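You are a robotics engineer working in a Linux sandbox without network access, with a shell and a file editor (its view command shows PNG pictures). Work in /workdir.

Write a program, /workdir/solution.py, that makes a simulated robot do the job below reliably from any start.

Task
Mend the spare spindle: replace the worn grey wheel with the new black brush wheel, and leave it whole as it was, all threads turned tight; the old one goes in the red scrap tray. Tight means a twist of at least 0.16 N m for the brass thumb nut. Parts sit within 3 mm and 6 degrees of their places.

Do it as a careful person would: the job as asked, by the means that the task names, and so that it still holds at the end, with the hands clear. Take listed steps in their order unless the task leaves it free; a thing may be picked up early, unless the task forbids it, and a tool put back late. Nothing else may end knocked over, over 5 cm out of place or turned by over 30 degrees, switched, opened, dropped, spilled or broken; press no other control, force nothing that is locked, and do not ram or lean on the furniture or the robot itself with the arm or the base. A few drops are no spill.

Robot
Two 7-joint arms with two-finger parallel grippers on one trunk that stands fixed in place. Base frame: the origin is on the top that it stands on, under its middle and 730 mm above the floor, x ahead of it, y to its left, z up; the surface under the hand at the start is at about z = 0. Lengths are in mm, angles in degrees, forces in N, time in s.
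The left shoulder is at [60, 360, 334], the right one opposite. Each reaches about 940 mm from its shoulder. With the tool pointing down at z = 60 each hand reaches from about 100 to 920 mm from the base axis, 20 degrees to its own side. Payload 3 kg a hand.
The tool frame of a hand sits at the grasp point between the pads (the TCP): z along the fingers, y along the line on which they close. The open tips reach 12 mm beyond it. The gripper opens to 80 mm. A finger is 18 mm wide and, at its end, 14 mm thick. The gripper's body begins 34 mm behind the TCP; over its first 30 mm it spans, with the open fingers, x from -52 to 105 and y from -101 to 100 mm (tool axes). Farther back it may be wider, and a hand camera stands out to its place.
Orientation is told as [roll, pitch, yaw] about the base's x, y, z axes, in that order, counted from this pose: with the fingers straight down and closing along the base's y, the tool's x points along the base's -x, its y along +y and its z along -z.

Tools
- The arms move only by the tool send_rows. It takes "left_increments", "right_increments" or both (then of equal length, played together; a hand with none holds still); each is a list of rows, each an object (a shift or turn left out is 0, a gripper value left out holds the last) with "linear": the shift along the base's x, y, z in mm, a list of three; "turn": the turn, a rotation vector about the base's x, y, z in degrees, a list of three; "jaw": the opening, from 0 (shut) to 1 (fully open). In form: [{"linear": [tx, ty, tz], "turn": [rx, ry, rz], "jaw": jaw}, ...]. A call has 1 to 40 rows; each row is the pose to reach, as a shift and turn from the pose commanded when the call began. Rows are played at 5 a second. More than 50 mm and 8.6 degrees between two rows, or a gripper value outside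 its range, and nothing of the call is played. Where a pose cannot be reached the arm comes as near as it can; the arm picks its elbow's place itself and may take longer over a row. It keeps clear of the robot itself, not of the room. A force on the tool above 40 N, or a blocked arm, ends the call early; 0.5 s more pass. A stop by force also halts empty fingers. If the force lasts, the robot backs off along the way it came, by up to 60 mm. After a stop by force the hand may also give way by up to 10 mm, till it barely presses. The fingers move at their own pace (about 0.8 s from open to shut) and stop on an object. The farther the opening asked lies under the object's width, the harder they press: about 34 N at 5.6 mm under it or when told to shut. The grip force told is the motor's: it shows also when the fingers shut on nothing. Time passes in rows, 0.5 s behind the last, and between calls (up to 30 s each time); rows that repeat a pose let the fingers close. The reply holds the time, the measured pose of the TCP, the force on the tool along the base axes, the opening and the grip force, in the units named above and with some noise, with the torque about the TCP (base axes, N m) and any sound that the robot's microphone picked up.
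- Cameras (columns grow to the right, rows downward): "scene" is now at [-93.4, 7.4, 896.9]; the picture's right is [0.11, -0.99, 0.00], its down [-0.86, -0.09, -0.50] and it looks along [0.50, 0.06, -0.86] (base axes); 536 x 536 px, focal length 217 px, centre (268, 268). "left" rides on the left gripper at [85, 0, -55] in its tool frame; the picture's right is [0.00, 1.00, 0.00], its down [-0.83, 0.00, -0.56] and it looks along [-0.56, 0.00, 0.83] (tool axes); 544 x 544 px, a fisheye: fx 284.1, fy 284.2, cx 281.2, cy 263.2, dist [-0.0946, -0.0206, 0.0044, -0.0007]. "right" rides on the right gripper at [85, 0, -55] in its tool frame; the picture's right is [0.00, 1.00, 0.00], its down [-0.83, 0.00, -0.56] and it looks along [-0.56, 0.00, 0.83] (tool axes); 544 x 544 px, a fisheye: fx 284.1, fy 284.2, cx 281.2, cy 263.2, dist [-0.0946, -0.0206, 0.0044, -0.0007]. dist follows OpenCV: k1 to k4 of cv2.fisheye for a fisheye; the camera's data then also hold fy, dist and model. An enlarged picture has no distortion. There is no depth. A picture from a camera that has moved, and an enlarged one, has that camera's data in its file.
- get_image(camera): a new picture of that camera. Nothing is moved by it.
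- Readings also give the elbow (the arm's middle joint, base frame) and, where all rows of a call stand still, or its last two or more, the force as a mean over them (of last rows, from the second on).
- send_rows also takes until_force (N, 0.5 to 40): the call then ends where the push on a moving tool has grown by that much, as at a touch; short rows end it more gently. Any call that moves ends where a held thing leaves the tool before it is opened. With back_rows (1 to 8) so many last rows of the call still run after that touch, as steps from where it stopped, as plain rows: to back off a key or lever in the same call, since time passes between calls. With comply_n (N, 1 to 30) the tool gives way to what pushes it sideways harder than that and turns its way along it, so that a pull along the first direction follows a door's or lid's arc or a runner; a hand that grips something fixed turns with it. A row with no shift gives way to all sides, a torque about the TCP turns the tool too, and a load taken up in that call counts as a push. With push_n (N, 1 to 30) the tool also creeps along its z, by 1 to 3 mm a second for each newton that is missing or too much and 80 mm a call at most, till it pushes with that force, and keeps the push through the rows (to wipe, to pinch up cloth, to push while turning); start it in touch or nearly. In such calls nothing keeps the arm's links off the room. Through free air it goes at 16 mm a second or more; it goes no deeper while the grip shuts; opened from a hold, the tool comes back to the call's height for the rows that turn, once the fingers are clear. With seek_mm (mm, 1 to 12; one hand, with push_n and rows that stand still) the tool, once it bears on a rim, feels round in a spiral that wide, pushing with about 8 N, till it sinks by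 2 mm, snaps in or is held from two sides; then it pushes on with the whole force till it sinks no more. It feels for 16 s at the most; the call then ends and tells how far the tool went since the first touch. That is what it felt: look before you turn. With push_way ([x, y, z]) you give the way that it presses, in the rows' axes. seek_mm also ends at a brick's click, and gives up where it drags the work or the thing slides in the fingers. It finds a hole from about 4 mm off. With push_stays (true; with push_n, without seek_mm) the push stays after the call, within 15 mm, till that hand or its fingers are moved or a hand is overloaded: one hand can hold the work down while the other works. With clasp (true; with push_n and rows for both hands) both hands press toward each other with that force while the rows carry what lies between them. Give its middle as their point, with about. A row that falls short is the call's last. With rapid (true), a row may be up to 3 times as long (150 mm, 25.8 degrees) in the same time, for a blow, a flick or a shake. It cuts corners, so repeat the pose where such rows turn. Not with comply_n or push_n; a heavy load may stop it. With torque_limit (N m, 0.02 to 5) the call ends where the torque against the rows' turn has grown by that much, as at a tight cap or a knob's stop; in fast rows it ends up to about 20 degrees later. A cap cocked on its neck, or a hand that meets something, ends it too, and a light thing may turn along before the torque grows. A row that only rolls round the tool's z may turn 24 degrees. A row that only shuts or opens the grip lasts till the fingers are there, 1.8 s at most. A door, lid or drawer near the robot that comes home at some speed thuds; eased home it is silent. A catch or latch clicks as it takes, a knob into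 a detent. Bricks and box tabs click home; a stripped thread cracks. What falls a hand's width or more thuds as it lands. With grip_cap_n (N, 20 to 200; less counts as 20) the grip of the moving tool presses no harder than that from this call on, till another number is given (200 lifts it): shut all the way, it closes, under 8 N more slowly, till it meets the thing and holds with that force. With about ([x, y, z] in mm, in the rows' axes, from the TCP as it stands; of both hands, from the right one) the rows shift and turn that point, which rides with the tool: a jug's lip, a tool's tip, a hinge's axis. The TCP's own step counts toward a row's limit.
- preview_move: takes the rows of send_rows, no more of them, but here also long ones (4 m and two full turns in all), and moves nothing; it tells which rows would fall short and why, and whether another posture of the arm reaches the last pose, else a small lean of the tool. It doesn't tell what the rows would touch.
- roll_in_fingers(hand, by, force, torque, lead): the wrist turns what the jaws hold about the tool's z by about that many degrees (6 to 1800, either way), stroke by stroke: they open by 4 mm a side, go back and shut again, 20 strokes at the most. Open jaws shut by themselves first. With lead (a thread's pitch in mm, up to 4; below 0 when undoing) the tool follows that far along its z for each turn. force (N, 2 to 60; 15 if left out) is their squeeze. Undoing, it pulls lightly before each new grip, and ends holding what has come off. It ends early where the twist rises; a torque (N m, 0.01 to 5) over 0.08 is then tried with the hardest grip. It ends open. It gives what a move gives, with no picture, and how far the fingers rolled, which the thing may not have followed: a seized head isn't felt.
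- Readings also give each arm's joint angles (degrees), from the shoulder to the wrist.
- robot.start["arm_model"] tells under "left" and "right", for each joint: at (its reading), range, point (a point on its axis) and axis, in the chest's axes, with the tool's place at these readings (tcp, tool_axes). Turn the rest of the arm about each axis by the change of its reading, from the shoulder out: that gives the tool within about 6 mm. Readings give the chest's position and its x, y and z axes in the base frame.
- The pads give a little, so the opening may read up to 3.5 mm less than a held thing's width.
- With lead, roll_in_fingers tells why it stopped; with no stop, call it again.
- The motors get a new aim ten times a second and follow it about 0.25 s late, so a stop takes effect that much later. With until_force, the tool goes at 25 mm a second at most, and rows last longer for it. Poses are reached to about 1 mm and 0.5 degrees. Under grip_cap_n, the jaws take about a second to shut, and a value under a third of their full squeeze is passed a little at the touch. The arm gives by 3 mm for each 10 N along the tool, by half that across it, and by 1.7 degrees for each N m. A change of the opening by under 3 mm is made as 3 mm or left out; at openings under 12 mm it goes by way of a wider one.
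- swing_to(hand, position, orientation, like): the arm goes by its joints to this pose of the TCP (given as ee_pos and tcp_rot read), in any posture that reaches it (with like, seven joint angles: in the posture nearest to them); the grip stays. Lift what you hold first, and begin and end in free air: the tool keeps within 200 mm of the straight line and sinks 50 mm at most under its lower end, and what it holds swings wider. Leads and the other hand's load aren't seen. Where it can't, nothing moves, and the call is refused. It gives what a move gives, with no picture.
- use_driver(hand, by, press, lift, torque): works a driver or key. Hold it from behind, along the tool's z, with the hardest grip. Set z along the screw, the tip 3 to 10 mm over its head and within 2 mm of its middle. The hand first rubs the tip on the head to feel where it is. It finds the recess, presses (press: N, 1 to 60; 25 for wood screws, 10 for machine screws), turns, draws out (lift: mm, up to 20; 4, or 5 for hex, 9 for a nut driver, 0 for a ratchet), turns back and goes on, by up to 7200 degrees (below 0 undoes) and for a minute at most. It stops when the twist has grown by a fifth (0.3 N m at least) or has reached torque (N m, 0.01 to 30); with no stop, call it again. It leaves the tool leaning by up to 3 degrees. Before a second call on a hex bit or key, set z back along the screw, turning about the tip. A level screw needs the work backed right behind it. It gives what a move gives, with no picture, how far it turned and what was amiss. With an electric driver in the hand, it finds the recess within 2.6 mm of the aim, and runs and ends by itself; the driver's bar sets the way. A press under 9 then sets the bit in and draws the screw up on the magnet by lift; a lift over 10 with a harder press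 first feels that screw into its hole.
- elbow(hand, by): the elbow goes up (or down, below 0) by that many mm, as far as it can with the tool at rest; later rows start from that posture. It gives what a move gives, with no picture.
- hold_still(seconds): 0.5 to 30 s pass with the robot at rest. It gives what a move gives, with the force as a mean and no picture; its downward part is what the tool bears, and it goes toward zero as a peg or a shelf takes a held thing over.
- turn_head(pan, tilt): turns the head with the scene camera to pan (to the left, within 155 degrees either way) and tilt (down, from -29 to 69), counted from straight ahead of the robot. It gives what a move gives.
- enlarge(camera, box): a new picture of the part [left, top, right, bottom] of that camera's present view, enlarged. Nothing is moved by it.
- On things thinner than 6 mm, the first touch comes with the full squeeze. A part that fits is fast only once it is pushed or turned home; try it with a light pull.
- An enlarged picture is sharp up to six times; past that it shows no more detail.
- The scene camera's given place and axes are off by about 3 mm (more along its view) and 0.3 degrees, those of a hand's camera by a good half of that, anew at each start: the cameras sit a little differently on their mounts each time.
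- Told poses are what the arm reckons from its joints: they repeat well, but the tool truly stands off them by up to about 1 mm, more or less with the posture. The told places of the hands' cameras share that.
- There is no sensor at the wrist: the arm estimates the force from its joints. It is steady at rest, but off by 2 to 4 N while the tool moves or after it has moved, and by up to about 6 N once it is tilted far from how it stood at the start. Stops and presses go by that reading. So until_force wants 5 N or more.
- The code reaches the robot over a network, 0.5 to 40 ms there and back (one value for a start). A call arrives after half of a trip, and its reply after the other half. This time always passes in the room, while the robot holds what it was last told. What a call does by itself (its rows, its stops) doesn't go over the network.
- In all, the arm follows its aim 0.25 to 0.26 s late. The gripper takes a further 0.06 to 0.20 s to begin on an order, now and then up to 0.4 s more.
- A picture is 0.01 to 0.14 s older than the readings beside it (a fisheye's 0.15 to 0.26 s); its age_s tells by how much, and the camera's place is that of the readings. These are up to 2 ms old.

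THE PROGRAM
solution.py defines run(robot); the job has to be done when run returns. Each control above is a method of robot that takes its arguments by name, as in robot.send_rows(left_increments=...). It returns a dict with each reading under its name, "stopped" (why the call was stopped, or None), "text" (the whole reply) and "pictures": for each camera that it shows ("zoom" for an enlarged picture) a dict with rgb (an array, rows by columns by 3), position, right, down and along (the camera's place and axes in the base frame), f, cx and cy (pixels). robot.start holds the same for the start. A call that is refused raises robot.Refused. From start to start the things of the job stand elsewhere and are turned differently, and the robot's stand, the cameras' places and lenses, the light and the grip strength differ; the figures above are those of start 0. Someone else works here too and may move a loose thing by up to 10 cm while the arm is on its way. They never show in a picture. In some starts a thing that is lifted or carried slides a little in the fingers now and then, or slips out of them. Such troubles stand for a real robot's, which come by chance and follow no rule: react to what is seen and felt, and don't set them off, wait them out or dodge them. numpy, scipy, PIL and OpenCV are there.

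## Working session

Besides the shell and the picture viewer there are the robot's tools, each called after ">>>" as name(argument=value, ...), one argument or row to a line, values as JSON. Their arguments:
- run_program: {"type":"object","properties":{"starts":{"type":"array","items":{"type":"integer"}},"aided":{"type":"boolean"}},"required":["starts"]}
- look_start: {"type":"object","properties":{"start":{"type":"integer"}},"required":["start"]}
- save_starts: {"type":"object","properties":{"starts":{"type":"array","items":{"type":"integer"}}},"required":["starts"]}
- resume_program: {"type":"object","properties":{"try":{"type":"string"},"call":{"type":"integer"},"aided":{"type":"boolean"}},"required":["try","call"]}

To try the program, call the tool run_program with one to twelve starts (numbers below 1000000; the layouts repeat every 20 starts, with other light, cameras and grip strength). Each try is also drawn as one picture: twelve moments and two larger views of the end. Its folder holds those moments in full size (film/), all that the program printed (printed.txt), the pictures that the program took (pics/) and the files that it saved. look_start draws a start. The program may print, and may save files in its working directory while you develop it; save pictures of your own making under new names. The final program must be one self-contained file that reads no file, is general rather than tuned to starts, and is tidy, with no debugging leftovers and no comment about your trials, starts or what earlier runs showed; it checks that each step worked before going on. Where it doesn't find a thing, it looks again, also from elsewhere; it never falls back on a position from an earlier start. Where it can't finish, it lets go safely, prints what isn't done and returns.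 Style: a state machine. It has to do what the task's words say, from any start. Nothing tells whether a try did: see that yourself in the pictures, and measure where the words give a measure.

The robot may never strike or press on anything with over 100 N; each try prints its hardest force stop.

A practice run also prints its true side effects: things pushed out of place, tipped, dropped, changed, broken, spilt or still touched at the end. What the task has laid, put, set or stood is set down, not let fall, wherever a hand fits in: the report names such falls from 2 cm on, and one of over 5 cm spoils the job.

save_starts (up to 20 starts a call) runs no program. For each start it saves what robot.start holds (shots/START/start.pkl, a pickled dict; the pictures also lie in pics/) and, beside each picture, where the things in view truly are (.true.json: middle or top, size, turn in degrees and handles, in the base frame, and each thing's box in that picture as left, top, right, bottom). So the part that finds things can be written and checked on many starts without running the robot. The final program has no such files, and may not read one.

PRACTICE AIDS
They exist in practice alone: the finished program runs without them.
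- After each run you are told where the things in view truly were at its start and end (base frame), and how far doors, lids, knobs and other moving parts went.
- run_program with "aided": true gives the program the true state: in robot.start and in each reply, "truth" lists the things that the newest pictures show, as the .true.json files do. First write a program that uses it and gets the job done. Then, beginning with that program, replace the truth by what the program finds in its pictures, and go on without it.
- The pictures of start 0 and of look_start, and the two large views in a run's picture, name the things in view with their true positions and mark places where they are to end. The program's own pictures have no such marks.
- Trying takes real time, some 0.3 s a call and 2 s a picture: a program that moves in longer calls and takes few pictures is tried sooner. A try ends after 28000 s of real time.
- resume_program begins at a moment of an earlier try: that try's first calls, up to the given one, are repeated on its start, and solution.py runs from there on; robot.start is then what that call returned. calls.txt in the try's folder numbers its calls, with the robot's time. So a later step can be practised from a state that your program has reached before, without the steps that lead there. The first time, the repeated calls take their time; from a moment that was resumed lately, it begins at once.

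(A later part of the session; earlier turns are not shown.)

```bash
cd /workdir && ls dev runs shots | head -80 && cat dev/lib.py && cat dev/kin.py && cat dev/ana.py && cat dev/mont.py
```

```text
dev:
ana.py
e1.py
e2.py
e3.py
e4.py
e5.py
e6.py
e7.py
kin.py
lib.py
mont.py

runs:
002_start2
003_start2
004_start2
005_start2
006_start2
007_start2
008_start2
009_start2
010_start0
010_start1
010_start10
010_start12
010_start14
010_start17
010_start19
010_start3
010_start5
010_start6
010_start7
010_start9

shots:
0
1
10
11
12
13
14
15
16
17
18
19
2
3
4
5
6
7
8
9
import numpy as np, cv2
from scipy.spatial.transform import Rotation as Rot
R0=np.diag([-1.,1.,-1.])
def rot_of(rpy): return Rot.from_euler('xyz',rpy,degrees=True).as_matrix()@R0
def project(pic,P):
    P=np.asarray(P,float); d=P-pic['position']
    x,y,z=d@pic['right'],d@pic['down'],d@pic['along']
    if pic.get('model')=='fisheye':
        r=np.hypot(x,y)+1e-9; th=np.arctan2(r,z); k=pic['dist']
        td=th*(1+k[0]*th**2+k[1]*th**4+k[2]*th**6+k[3]*th**8)
        return np.stack([pic['cx']+pic['f']*td*x/r,pic['cy']+pic['fy']*td*y/r],-1)
    return np.stack([pic['cx']+pic['f']*x/z,pic['cy']+pic.get('fy',pic['f'])*y/z],-1)
class H:
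    def __init__(s,robot):
        s.r=robot; s.last=robot.start
        s.p={h:np.array(robot.start[h+'_ee_pos']) for h in('left','right')}
        s.R={h:rot_of(robot.start[h+'_tcp_rot']) for h in('left','right')}
    def show(s,rep,h,tag=''):
        s.last=rep
        print(tag,'t',rep['clock'],'pos',rep[h+'_ee_pos'],'rot',rep[h+'_tcp_rot'],'F',rep[h+'_ft_force'],'T',rep[h+'_torque'],'w',rep[h+'_width'],'ff',rep[h+'_finger_force'],'q',[round(x) for x in rep[h+'_joint angles']],'stop',rep['stopped'] and rep['stopped'][:70])
    def sync(s,h):
        s.p[h]=np.array(s.last[h+'_ee_pos']); s.R[h]=rot_of(s.last[h+'_tcp_rot'])
    def go(s,h,p=None,rpy=None,jaw=None,step=40,astep=8,hold=0,tag='',**kw):
        p=s.p[h] if p is None else np.array(p,float); R=s.R[h] if rpy is None else rot_of(rpy)
        d=p-s.p[h]; w=Rot.from_matrix(R@s.R[h].T).as_rotvec(degrees=True)
        n=int(min(40-hold,max(1,np.ceil(np.linalg.norm(d)/step),np.ceil(np.linalg.norm(w)/astep))))
        rows=[]
        for i in list(range(1,n+1))+[n]*hold:
            row={'linear':list(d*i/n),'turn':list(w*i/n)}
            if jaw is not None: row['jaw']=jaw
            rows.append(row)
        rep=s.r.send_rows(**{h+'_increments':rows},**kw)
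        s.show(rep,h,tag)
        if rep['stopped']: s.sync(h)
        else: s.p[h]=p; s.R[h]=R
        return rep
    def zoom(s,cam,P,half,pic=None):
        pic=pic or s.r.get_image(camera=cam)['pictures'][cam]
        u,v=np.clip(project(pic,P),half,pic['rgb'].shape[0]-half)
        return s.r.enlarge(camera=cam,box=[int(u-half),int(v-half),int(u+half),int(v+half)])
def truth(rep):
    t=rep['truth']
    if isinstance(t,dict): t=t['things']
    return {x['name']:x for x in t}
def tr(rep,name):
    t=truth(rep).get(name); print('      ',name,t and (t['centre'],t['yaw'],t['tilt'],t['foot_top_z']), [l for l in rep['text'].split('\n') if not l.startswith(('left_','right_','chest','head','clock','left joints','right joints','stopped'))])
def spin(h,hand,deg,dz=0,jaw=None,pre=0,post=0,astep=23,tag='',**kw):
    n=int(np.ceil(abs(deg)/astep)); rows=[{'linear':[0,0,0]} for _ in range(pre)]
    rows+=[{'linear':[0,0,dz*i/n],'turn':[0,0,deg*i/n]} for i in list(range(1,n+1))+[n]*post]
    if jaw is not None:
        for r in rows: r['jaw']=jaw
    rep=h.r.send_rows(**{hand+'_increments':rows},**kw); h.show(rep,hand,tag)
    if rep['stopped']: h.sync(hand)
    else: h.p[hand]=h.p[hand]+[0,0,dz]; h.R[hand]=Rot.from_rotvec([0,0,deg],degrees=True).as_matrix()@h.R[hand]
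    return rep
def tool(az,tilt):
    a=np.radians(az); t=np.radians(tilt); f=np.array([np.cos(a),np.sin(a),0]); u=np.array([0,0,1.])
    z=f*np.sin(t)-u*np.cos(t); x=f*np.cos(t)+u*np.sin(t)
    return np.stack([x,np.cross(z,x),z],1)
def rpy(az,tilt): return list(Rot.from_matrix(tool(az,tilt)@R0.T).as_euler('xyz',degrees=True))
import numpy as np, pickle
from scipy.spatial.transform import Rotation as Rot
R0=np.diag([-1.,1.,-1.])
def axrot(a,ang):
    c,s=np.cos(ang),np.sin(ang); x,y,z=a; C=1-c
    return np.array([[c+x*x*C,x*y*C-z*s,x*z*C+y*s],[y*x*C+z*s,c+y*y*C,y*z*C-x*s],[z*x*C-y*s,z*y*C+x*s,c+z*z*C]])
class Arm:
    def __init__(s,m,chest):
        s.at=np.radians(m['at']); s.lim=np.radians(m['range']); s.pt=np.array(m['point'])+chest
        s.ax=np.array(m['axis']); s.ax/=np.linalg.norm(s.ax,axis=1)[:,None]
        s.tcp=np.array(m['tcp'])+chest; s.R=np.array(m['tool_axes']).T
    def fk(s,q):
        R=np.eye(3); t=np.zeros(3); P=np.empty((7,3)); A=np.empty((7,3))
        for i in range(7):
            P[i]=R@s.pt[i]+t; A[i]=R@s.ax[i]
            Ri=axrot(s.ax[i],q[i]-s.at[i]); t=t+R@(s.pt[i]-Ri@s.pt[i]); R=R@Ri
        return R@s.tcp+t,R@s.R,P,A
    def ik(s,p,R,q0,it=60,pref=None):
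        q=q0.copy(); mid=s.lim.mean(1); half=(s.lim[:,1]-s.lim[:,0])/2
        for k in range(it):
            t,Rc,P,A=s.fk(q)
            e=np.r_[(p-t)/300,Rot.from_matrix(R@Rc.T).as_rotvec()]
            J=np.vstack([np.cross(A,t-P).T/300,A.T])
            Ji=J.T@np.linalg.inv(J@J.T+1e-3*np.eye(6))
            u=(q-mid)/half; g=-u**5*0.5 if pref is None else (pref-q)*0.2-u**9*0.5
            dq=Ji@e+((np.eye(7)-Ji@J)@g if k<it-8 else 0)
            dq*=min(1,0.3/np.abs(dq).max()) if np.abs(dq).max()>0 else 1
            q=np.clip(q+dq,s.lim[:,0],s.lim[:,1])
        t,Rc,P,A=s.fk(q)
        err=np.linalg.norm(p-t)+300*np.linalg.norm(Rot.from_matrix(R@Rc.T).as_rotvec())
        return q,err,P
def tool(az,tilt):
    "camera side faces azimuth az; fingers lean towards az by tilt"
    a=np.radians(az); t=np.radians(tilt); f=np.array([np.cos(a),np.sin(a),0]); u=np.array([0,0,1.])
    z=f*np.sin(t)-u*np.cos(t); x=f*np.cos(t)+u*np.sin(t)
    return np.stack([x,np.cross(z,x),z],1)
st=pickle.load(open('/workdir/shots/0/start.pkl','rb'))
ARM={h:Arm(st['arm_model'][h],np.array(st['chest position'])) for h in('left','right')}
def best(h,p,R,n=4,seed=0):
    A=ARM[h]; out=[]
    sh=A.pt[0]; az=np.arctan2(p[1]-sh[1],p[0]-sh[0]); sg=A.ax[0][2]
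    for q7 in(-170,-45,80):
        for q5 in (0,):
            q0=np.radians([0,10,0,130,q5,50,q7]); q0[0]=az*sg
            q,e,P=A.ik(np.array(p,float),R,q0)
            m=np.degrees(np.minimum(q-A.lim[:,0],A.lim[:,1]-q))
            if e<3: out.append((m.min(),np.degrees(q).round(),P))
    return max(out,key=lambda o:o[0]) if out else (-1,None,None)
import json,numpy as np,cv2,sys
sys.path.insert(0,'/workdir/dev')
from lib import *
def load(f):
    f=f.replace('.png','')
    p=json.load(open(f+'.json')); p={k:(np.array(v) if isinstance(v,list) else v) for k,v in p.items()}
    p['rgb']=cv2.imread(f+'.png')[...,::-1].copy(); return p
import sys
from PIL import Image, ImageDraw
out=sys.argv[1]; cols=int(sys.argv[2]); fs=sys.argv[3:]
S=int(__import__('os').environ.get('S',544))
rows=(len(fs)+cols-1)//cols
W=Image.new('RGB',(S*cols,S*rows))
for i,f in enumerate(fs):
    im=Image.open(f).convert('RGB'); k=S/max(im.size)
    if abs(k-1)>0.03: im=im.resize((int(im.width*k),int(im.height*k)),Image.LANCZOS)
    ImageDraw.Draw(im).text((3,3),'/'.join(f.split('/')[-3:]),fill=(255,255,0))
    W.paste(im,((i%cols)*S,(i//cols)*S))
W.save(out)
```

```bash
cd /workdir && cat dev/e7.py && ls runs/010_start0 runs/010_start0/pics && cat runs/010_start0/printed.txt | head -50
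```

```text
def boxof(pic,pts):
    uv=project(pic,pts); lo,hi=uv.min(0),uv.max(0); c=(lo+hi)/2; half=min((hi-lo).max()/2,pic['rgb'].shape[0]/2-1)
    c=np.clip(c,half,pic['rgb'].shape[0]-half)
    return [int(c[0]-half),int(c[1]-half),int(c[0]+half),int(c[1]+half)]
def run(robot):
    h=H(robot); T=truth(robot.start)
    for hand,y in(('left',400),('right',-400)):
        r=robot.swing_to(hand=hand,position=[430,y,470],orientation=[0,0,0],like=[0,-25,0,125,0,80,0]); h.show(r,hand,'rest'); h.sync(hand)
    r=robot.turn_head(pan=0,tilt=66); print(r['text'][-200:], r['pictures'].keys())
    pic=robot.get_image(camera='scene')['pictures']['scene']
    for y0,y1 in((-60,620),(-680,0)):
        robot.enlarge(camera='scene',box=boxof(pic,[[x,y,0] for x in(40,700) for y in(y0,y1)]))
    sp=np.array(T['brass thumb nut']['centre']); L='left'
    h.go(L,[sp[0],sp[1],330],[0,0,-60])
    for z,d in((235,0),(235,-180),(180,0),(180,180)):
        if d: spin(h,L,d)
        else: h.go(L,[sp[0],sp[1],z],hold=1)
        pic=robot.get_image(camera=L)['pictures'][L]
        robot.enlarge(camera=L,box=boxof(pic,[[sp[0]+a,sp[1]+b,172] for a in(-26,26) for b in(-26,26)]))
    h.go(L,[sp[0],sp[1],330])
    r=robot.preview_move(left_increments=[{'linear':[-50,-150,-200]},{'linear':[-100,-200,-250]}]); print(r['text']); print(r.keys())
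runs/010_start0:
calls.txt
film
film.png
pics
printed.txt
solution.py

runs/010_start0/pics:
000_left.json
000_left.png
000_right.json
000_right.png
000_scene.json
000_scene.png
005_scene.json
005_scene.png
006_zoom.json
006_zoom.png
007_zoom.json
007_zoom.png
010_left.json
010_left.png
011_zoom.json
011_zoom.png
014_left.json
014_left.png
015_zoom.json
015_zoom.png
017_left.json
017_left.png
018_zoom.json
018_zoom.png
020_left.json
020_left.png
021_zoom.json
021_zoom.png
rest t 2.5 pos [430.9, 399.2, 469.4] rot [0.1, 0.1, 0.0] F [-0.5, -1.0, -0.5] T [0.3, -0.21, -0.08] w 79.9 ff 0.0 q [-6, -34, 0, 131, 0, 83, -6] stop None
rest t 4.5 pos [430.4, -399.1, 469.6] rot [-0.1, 0.0, 0.2] F [-2.0, 0.3, 1.3] T [0.07, -0.14, -0.06] w 79.9 ff 0.1 q [-6, -34, 0, 131, 0, 83, -6] stop None
, -33.8, 0.3, 130.9, 0.1, 82.8, -6.3]
right_elbow: [-45.9, -348.0, 643.0]
chest position: [0.1, -0.1, 333.9]
chest axes: [[1.0, 0.0, 0.0], [0.0, 1.0, 0.0], [0.0, 0.0, 1.0]]
head pan, tilt: [0.1, 65.9] dict_keys([])
 t 8.9 pos [183.4, -44.3, 330.5] rot [0.1, 0.1, -60.1] F [0.6, -0.2, -0.9] T [0.03, 0.01, 0.02] w 79.9 ff 0.0 q [28, -29, 42, 141, 21, 64, -4] stop None
 t 10.3 pos [184.9, -44.4, 235.6] rot [-0.1, -0.1, -60.0] F [-1.7, 0.1, -0.8] T [0.2, -0.37, 0.2] w 79.9 ff 0.0 q [26, -19, 48, 148, 20, 46, -2] stop None
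 t 12.4 pos [184.3, -45.0, 235.7] rot [0.0, 0.1, 119.5] F [-0.1, 0.4, -0.4] T [0.06, -0.27, 0.06] w 79.9 ff 0.0 q [52, -14, 21, 149, 7, 44, -173] stop None
 t 13.6 pos [184.9, -44.4, 180.7] rot [0.0, 0.0, 120.1] F [0.0, 0.0, 1.1] T [0.04, 0.04, -0.04] w 79.9 ff 0.0 q [51, -6, 23, 151, 4, 35, -170] stop None
 t 15.8 pos [184.8, -44.1, 180.4] rot [0.0, 0.0, -59.5] F [0.4, 0.2, -0.6] T [0.09, -0.15, -0.05] w 79.9 ff 0.0 q [37, -7, 37, 151, 8, 35, 8] stop None
 t 17.2 pos [184.5, -44.6, 330.5] rot [-0.1, -0.1, -60.0] F [0.5, -0.4, -0.2] T [0.07, -0.11, 0.05] w 79.9 ff 0.0 q [38, -26, 33, 141, 15, 62, 0] stop None
left hand would fall short: row 1, 2 (row 1: the arm would meet the other arm; short by 5.0 mm and 0.0 degrees; no clear posture reaches the last pose from here)
dict_keys(['stopped', 'text', 'left hand would fall short', 'truth', 'pictures'])
```

```bash
cd /workdir && S=500 python3 dev/mont.py pics/m.png 4 runs/010_start{0,1,3,5}/pics/005_scene.png runs/010_start{0,1,3,5}/pics/006_zoom.png runs/010_start{0,1,3,5}/pics/007_zoom.png; cat runs/010_start0/pics/006_zoom.json; python3 -c "
from PIL import Image
for f in ['005_scene','006_zoom','011_zoom']: print(Image.open('/workdir/runs/010_start0/pics/'+f+'.png').size)"
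```

```text
{"position": [-100.4, 0.1, 890.1], "right": [0.0017, -1.0, 0.0], "down": [-0.9127, -0.0015, -0.4086], "along": [0.4086, 0.0007, -0.9127], "f": 683.6, "cx": 488.7, "cy": 286.9, "age_s": 0.044}(536, 536)
(536, 536)
(544, 544)Traceback (most recent call last):
  File "/workdir/dev/mont.py", line 8, in <module>
    im=Image.open(f).convert('RGB'); k=S/max(im.size)
       ~~~~~~~~~~^^^
    fp = builtins.open(filename, "rb")
FileNotFoundError: [Errno 2] No such file or directory: 'runs/010_start3/pics/005_scene.png'
```

View /workdir/pics/m.png

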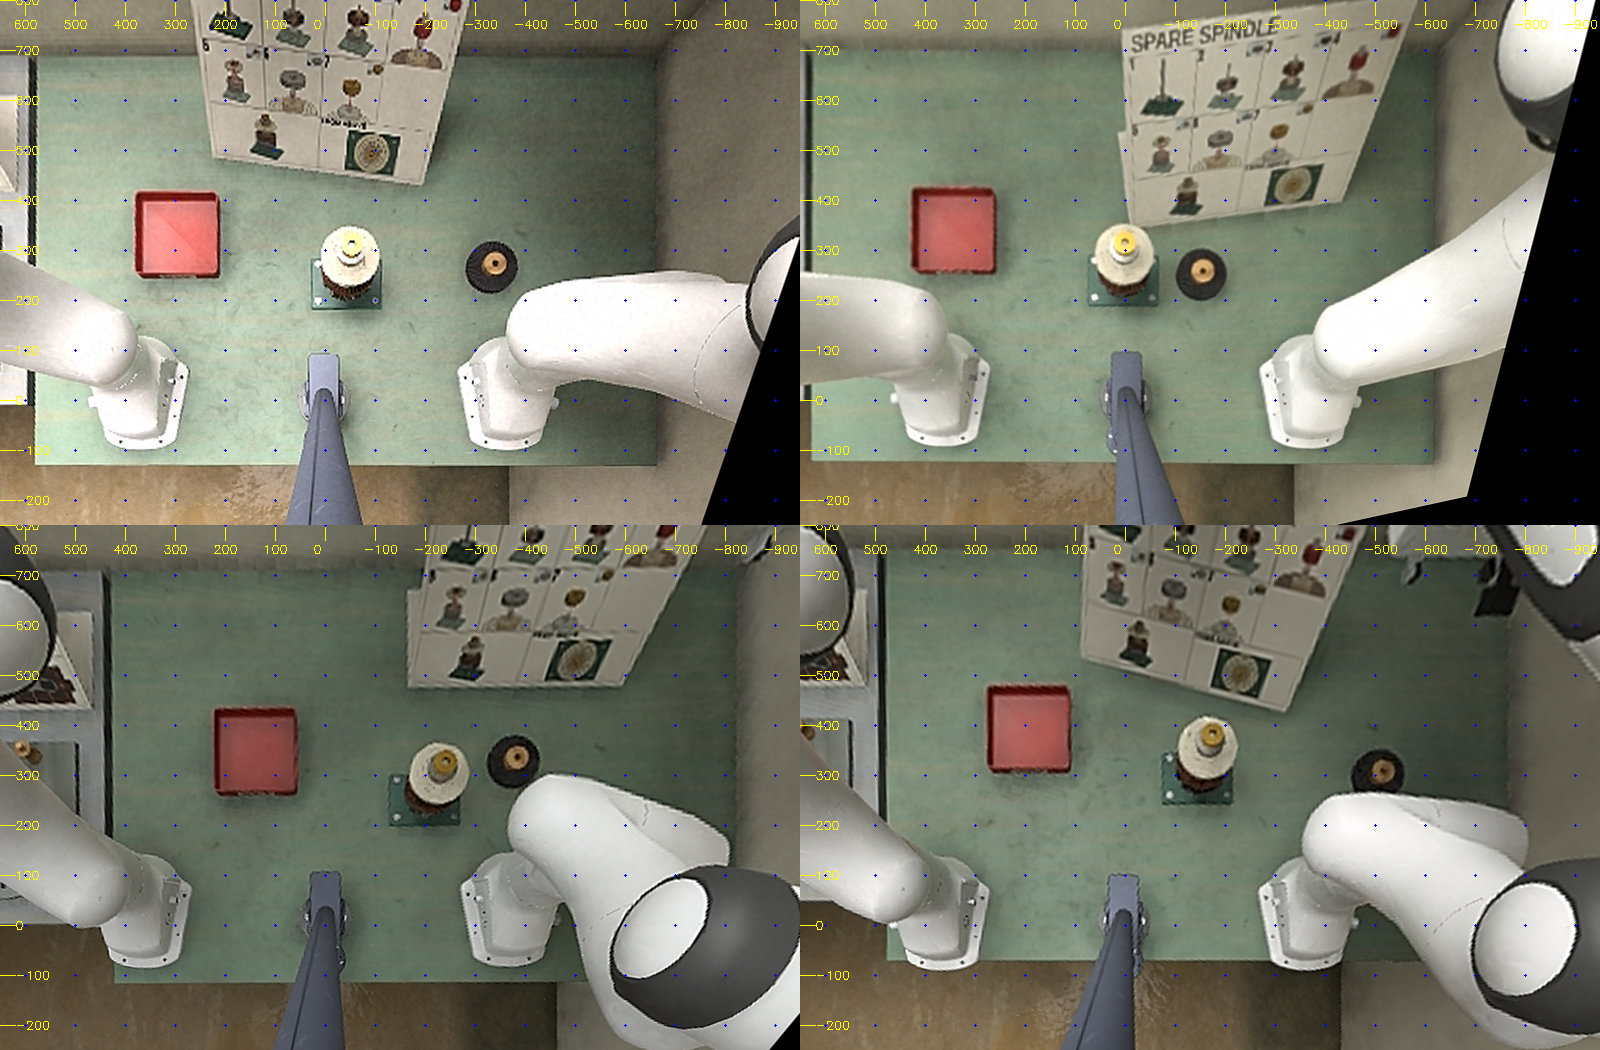

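```bash
cd /workdir && for s in 0 1 3 5 6 7 9 10 12 14 17 19; do echo $s $(ls runs/010_start$s/pics | grep png | tr '\n' ' '); done; cat runs/010_start3/calls.txt | cut -c1-200; cat runs/010_start3/printed.txt | cut -c1-220
```

```text
0 000_left.png 000_right.png 000_scene.png 005_scene.png 006_zoom.png 007_zoom.png 010_left.png 011_zoom.png 014_left.png 015_zoom.png 017_left.png 018_zoom.png 020_left.png 021_zoom.png
1 000_left.png 000_right.png 000_scene.png 005_scene.png 006_zoom.png 007_zoom.png 011_left.png 012_zoom.png 014_left.png 015_zoom.png 017_left.png 018_zoom.png 021_left.png 022_zoom.png
3 000_left.png 000_right.png 000_scene.png 004_scene.png 005_zoom.png 006_zoom.png 010_left.png 011_zoom.png 013_left.png 014_zoom.png 016_left.png 017_zoom.png 020_left.png 021_zoom.png
5 000_left.png 000_right.png 000_scene.png 004_scene.png 005_zoom.png 006_zoom.png 009_left.png 010_zoom.png 013_left.png 014_zoom.png 016_left.png 017_zoom.png 019_left.png 020_zoom.png
6 000_left.png 000_right.png 000_scene.png 005_scene.png 006_zoom.png 007_zoom.png 011_left.png 012_zoom.png 014_left.png 015_zoom.png 017_left.png 018_zoom.png 021_left.png 022_zoom.png
7 000_left.png 000_right.png 000_scene.png 004_scene.png 005_zoom.png 006_zoom.png 009_left.png 010_zoom.png 013_left.png 014_zoom.png 016_left.png 017_zoom.png 019_left.png 020_zoom.png
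9 000_left.png 000_right.png 000_scene.png 004_scene.png 005_zoom.png 006_zoom.png 009_left.png 010_zoom.png 013_left.png 014_zoom.png 016_left.png 017_zoom.png 019_left.png 020_zoom.png
10 000_left.png 000_right.png 000_scene.png 004_scene.png 005_zoom.png 006_zoom.png 010_left.png 011_zoom.png 013_left.png 014_zoom.png 016_left.png 017_zoom.png 020_left.png 021_zoom.png
12 000_left.png 000_right.png 000_scene.png 004_scene.png 005_zoom.png 006_zoom.png 009_left.png 010_zoom.png 013_left.png 014_zoom.png 016_left.png 017_zoom.png 019_left.png 020_zoom.png
14 000_left.png 000_right.png 000_scene.png 005_scene.png 006_zoom.png 007_zoom.png 010_left.png 011_zoom.png 014_left.png 015_zoom.png 017_left.png 018_zoom.png 020_left.png 021_zoom.png
17 000_left.png 000_right.png 000_scene.png 005_scene.png 006_zoom.png 007_zoom.png 011_left.png 012_zoom.png 014_left.png 015_zoom.png 017_left.png 018_zoom.png 021_left.png 022_zoom.png
19 000_left.png 000_right.png 000_scene.png 004_scene.png 005_zoom.png 006_zoom.png 010_left.png 011_zoom.png 013_left.png 014_zoom.png 016_left.png 017_zoom.png 020_left.png 021_zoom.png
1 1.7 s swing_to
2 2.6 s swing_to
3 3.8 s turn_head
4 3.8 s get_image
5 3.8 s enlarge
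6 3.8 s enlarge
7 8.1 s send_rows
8 10.2 s send_rows
9 10.2 s get_image
10 10.2 s enlarge
11 12.3 s send_rows
12 12.3 s get_image
13 12.3 s enlarge
14 13.5 s send_rows
15 13.5 s get_image
16 13.5 s enlarge
17 15.6 s send_rows
18 15.6 s get_image
19 15.7 s enlarge
20 17.0 s send_rows
21 17.0 s preview_move
rest t 1.7 pos [429.6, 400.7, 470.2] rot [0.0, 0.1, 0.1] F [0.6, -1.0, -0.2] T [0.26, 0.04, 0.02] w 80.0 ff 0.0 q [-6, -34, 0, 131, 0, 83, -6] stop None
rest t 2.6 pos [429.8, -399.7, 469.5] rot [-0.2, -0.1, -0.1] F [0.4, -0.5, -1.2] T [-0.02, -0.02, 0.1] w 80.0 ff 0.0 q [-6, -34, 0, 131, 0, 83, -6] stop None
 -33.8, -0.1, 131.0, 0.0, 82.8, -6.1]
right_elbow: [-47.0, -349.0, 642.9]
chest position: [-0.2, 0.3, 334.0]
chest axes: [[1.0, 0.0, 0.0], [0.0, 1.0, 0.0], [0.0, 0.0, 1.0]]
head pan, tilt: [0.1, 66.0] dict_keys([])
 t 8.1 pos [286.1, -145.0, 329.4] rot [-0.3, -0.2, -60.1] F [-0.5, -1.4, 1.1] T [0.05, 0.07, 0.07] w 80.0 ff 0.0 q [23, 1, 43, 118, -1, 61, 6] stop None
 t 10.2 pos [285.8, -146.0, 234.5] rot [-0.3, -0.2, -60.2] F [1.3, 1.3, 0.9] T [-0.16, 0.24, 0.11] w 80.0 ff 0.0 q [25, 10, 42, 124, -9, 48, 12] stop None
 t 12.3 pos [285.7, -146.0, 235.6] rot [-0.1, 0.1, 119.4] F [-0.8, 0.2, 0.2] T [-0.15, -0.03, 0.05] w 80.0 ff 0.1 q [-1, 21, 70, 123, -26, 52, -157] stop None
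 t 13.5 pos [285.5, -145.4, 179.9] rot [-0.1, 0.0, 120.0] F [-0.3, -0.1, 0.8] T [0.03, 0.05, 0.18] w 80.0 ff 0.0 q [6, 27, 61, 124, -33, 47, -152] stop None
 t 15.6 pos [285.7, -145.7, 179.9] rot [0.0, -0.2, -59.4] F [1.0, -0.2, -0.2] T [-0.02, 0.15, 0.05] w 80.0 ff 0.0 q [34, 15, 32, 126, -12, 41, 15] stop None
 t 17.0 pos [285.2, -145.4, 330.3] rot [-0.1, -0.3, -59.9] F [-0.5, -0.7, 0.7] T [0.07, -0.12, 0.01] w 80.0 ff 0.1 q [32, 1, 35, 118, -1, 61, 7] stop None
left hand would fall short: row 2 (row 2: the arm would meet the robot's body; short by 74.0 mm and 0.0 degrees; no clear posture reaches the last pose from here)
dict_keys(['stopped', 'text', 'left hand would fall short', 'truth', 'pictures'])
```

```bash
cd /workdir && cat > dev/nth.py <<'E'
import sys,glob
# nth.py "run1 run2" "i j k": prints the i-th picture (after the three start ones) of every run, index-major
runs=sys.argv[1].split(); idx=[int(i) for i in sys.argv[2].split()]
for i in idx:
    for r in runs:
        fs=sorted(glob.glob(f'/workdir/runs/{r}/pics/*.png'))[3:]
        print(fs[i])
E
S=450 python3 dev/mont.py pics/m.png 4 $(python3 dev/nth.py "010_start0 010_start1 010_start3 010_start5" "0 1 2")
```

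```text
(no output)
```

View /workdir/pics/m.png

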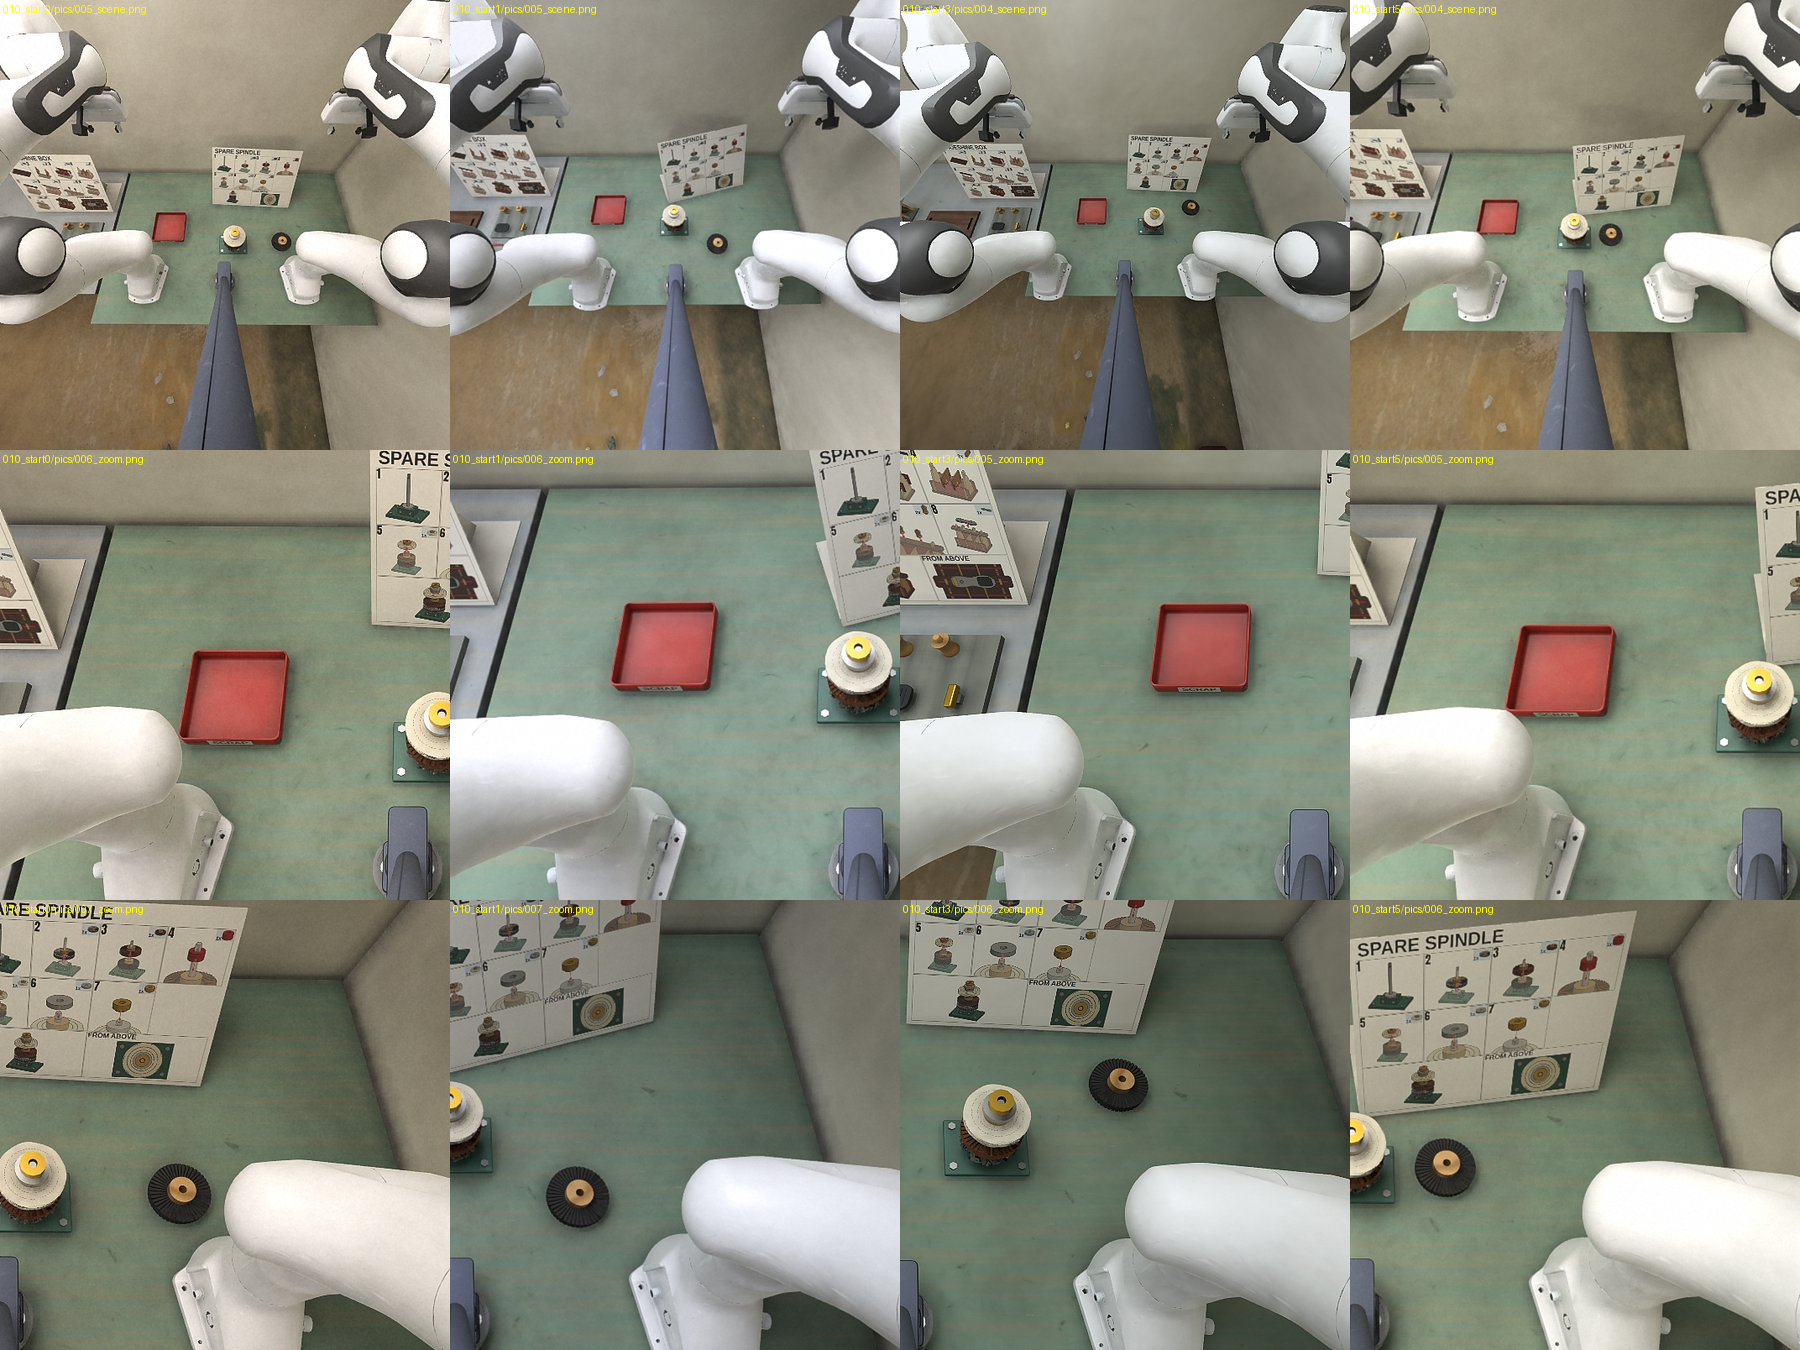

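```bash
cd /workdir && S=400 python3 dev/mont.py pics/m.png 4 $(python3 dev/nth.py "010_start6 010_start7 010_start9 010_start10 010_start12 010_start14 010_start17 010_start19" "2"); S=330 python3 dev/mont.py pics/m2.png 6 $(python3 dev/nth.py "010_start0 010_start1 010_start3 010_start5 010_start6 010_start7" "3 4 6 8")
```

```text
(no output)
```

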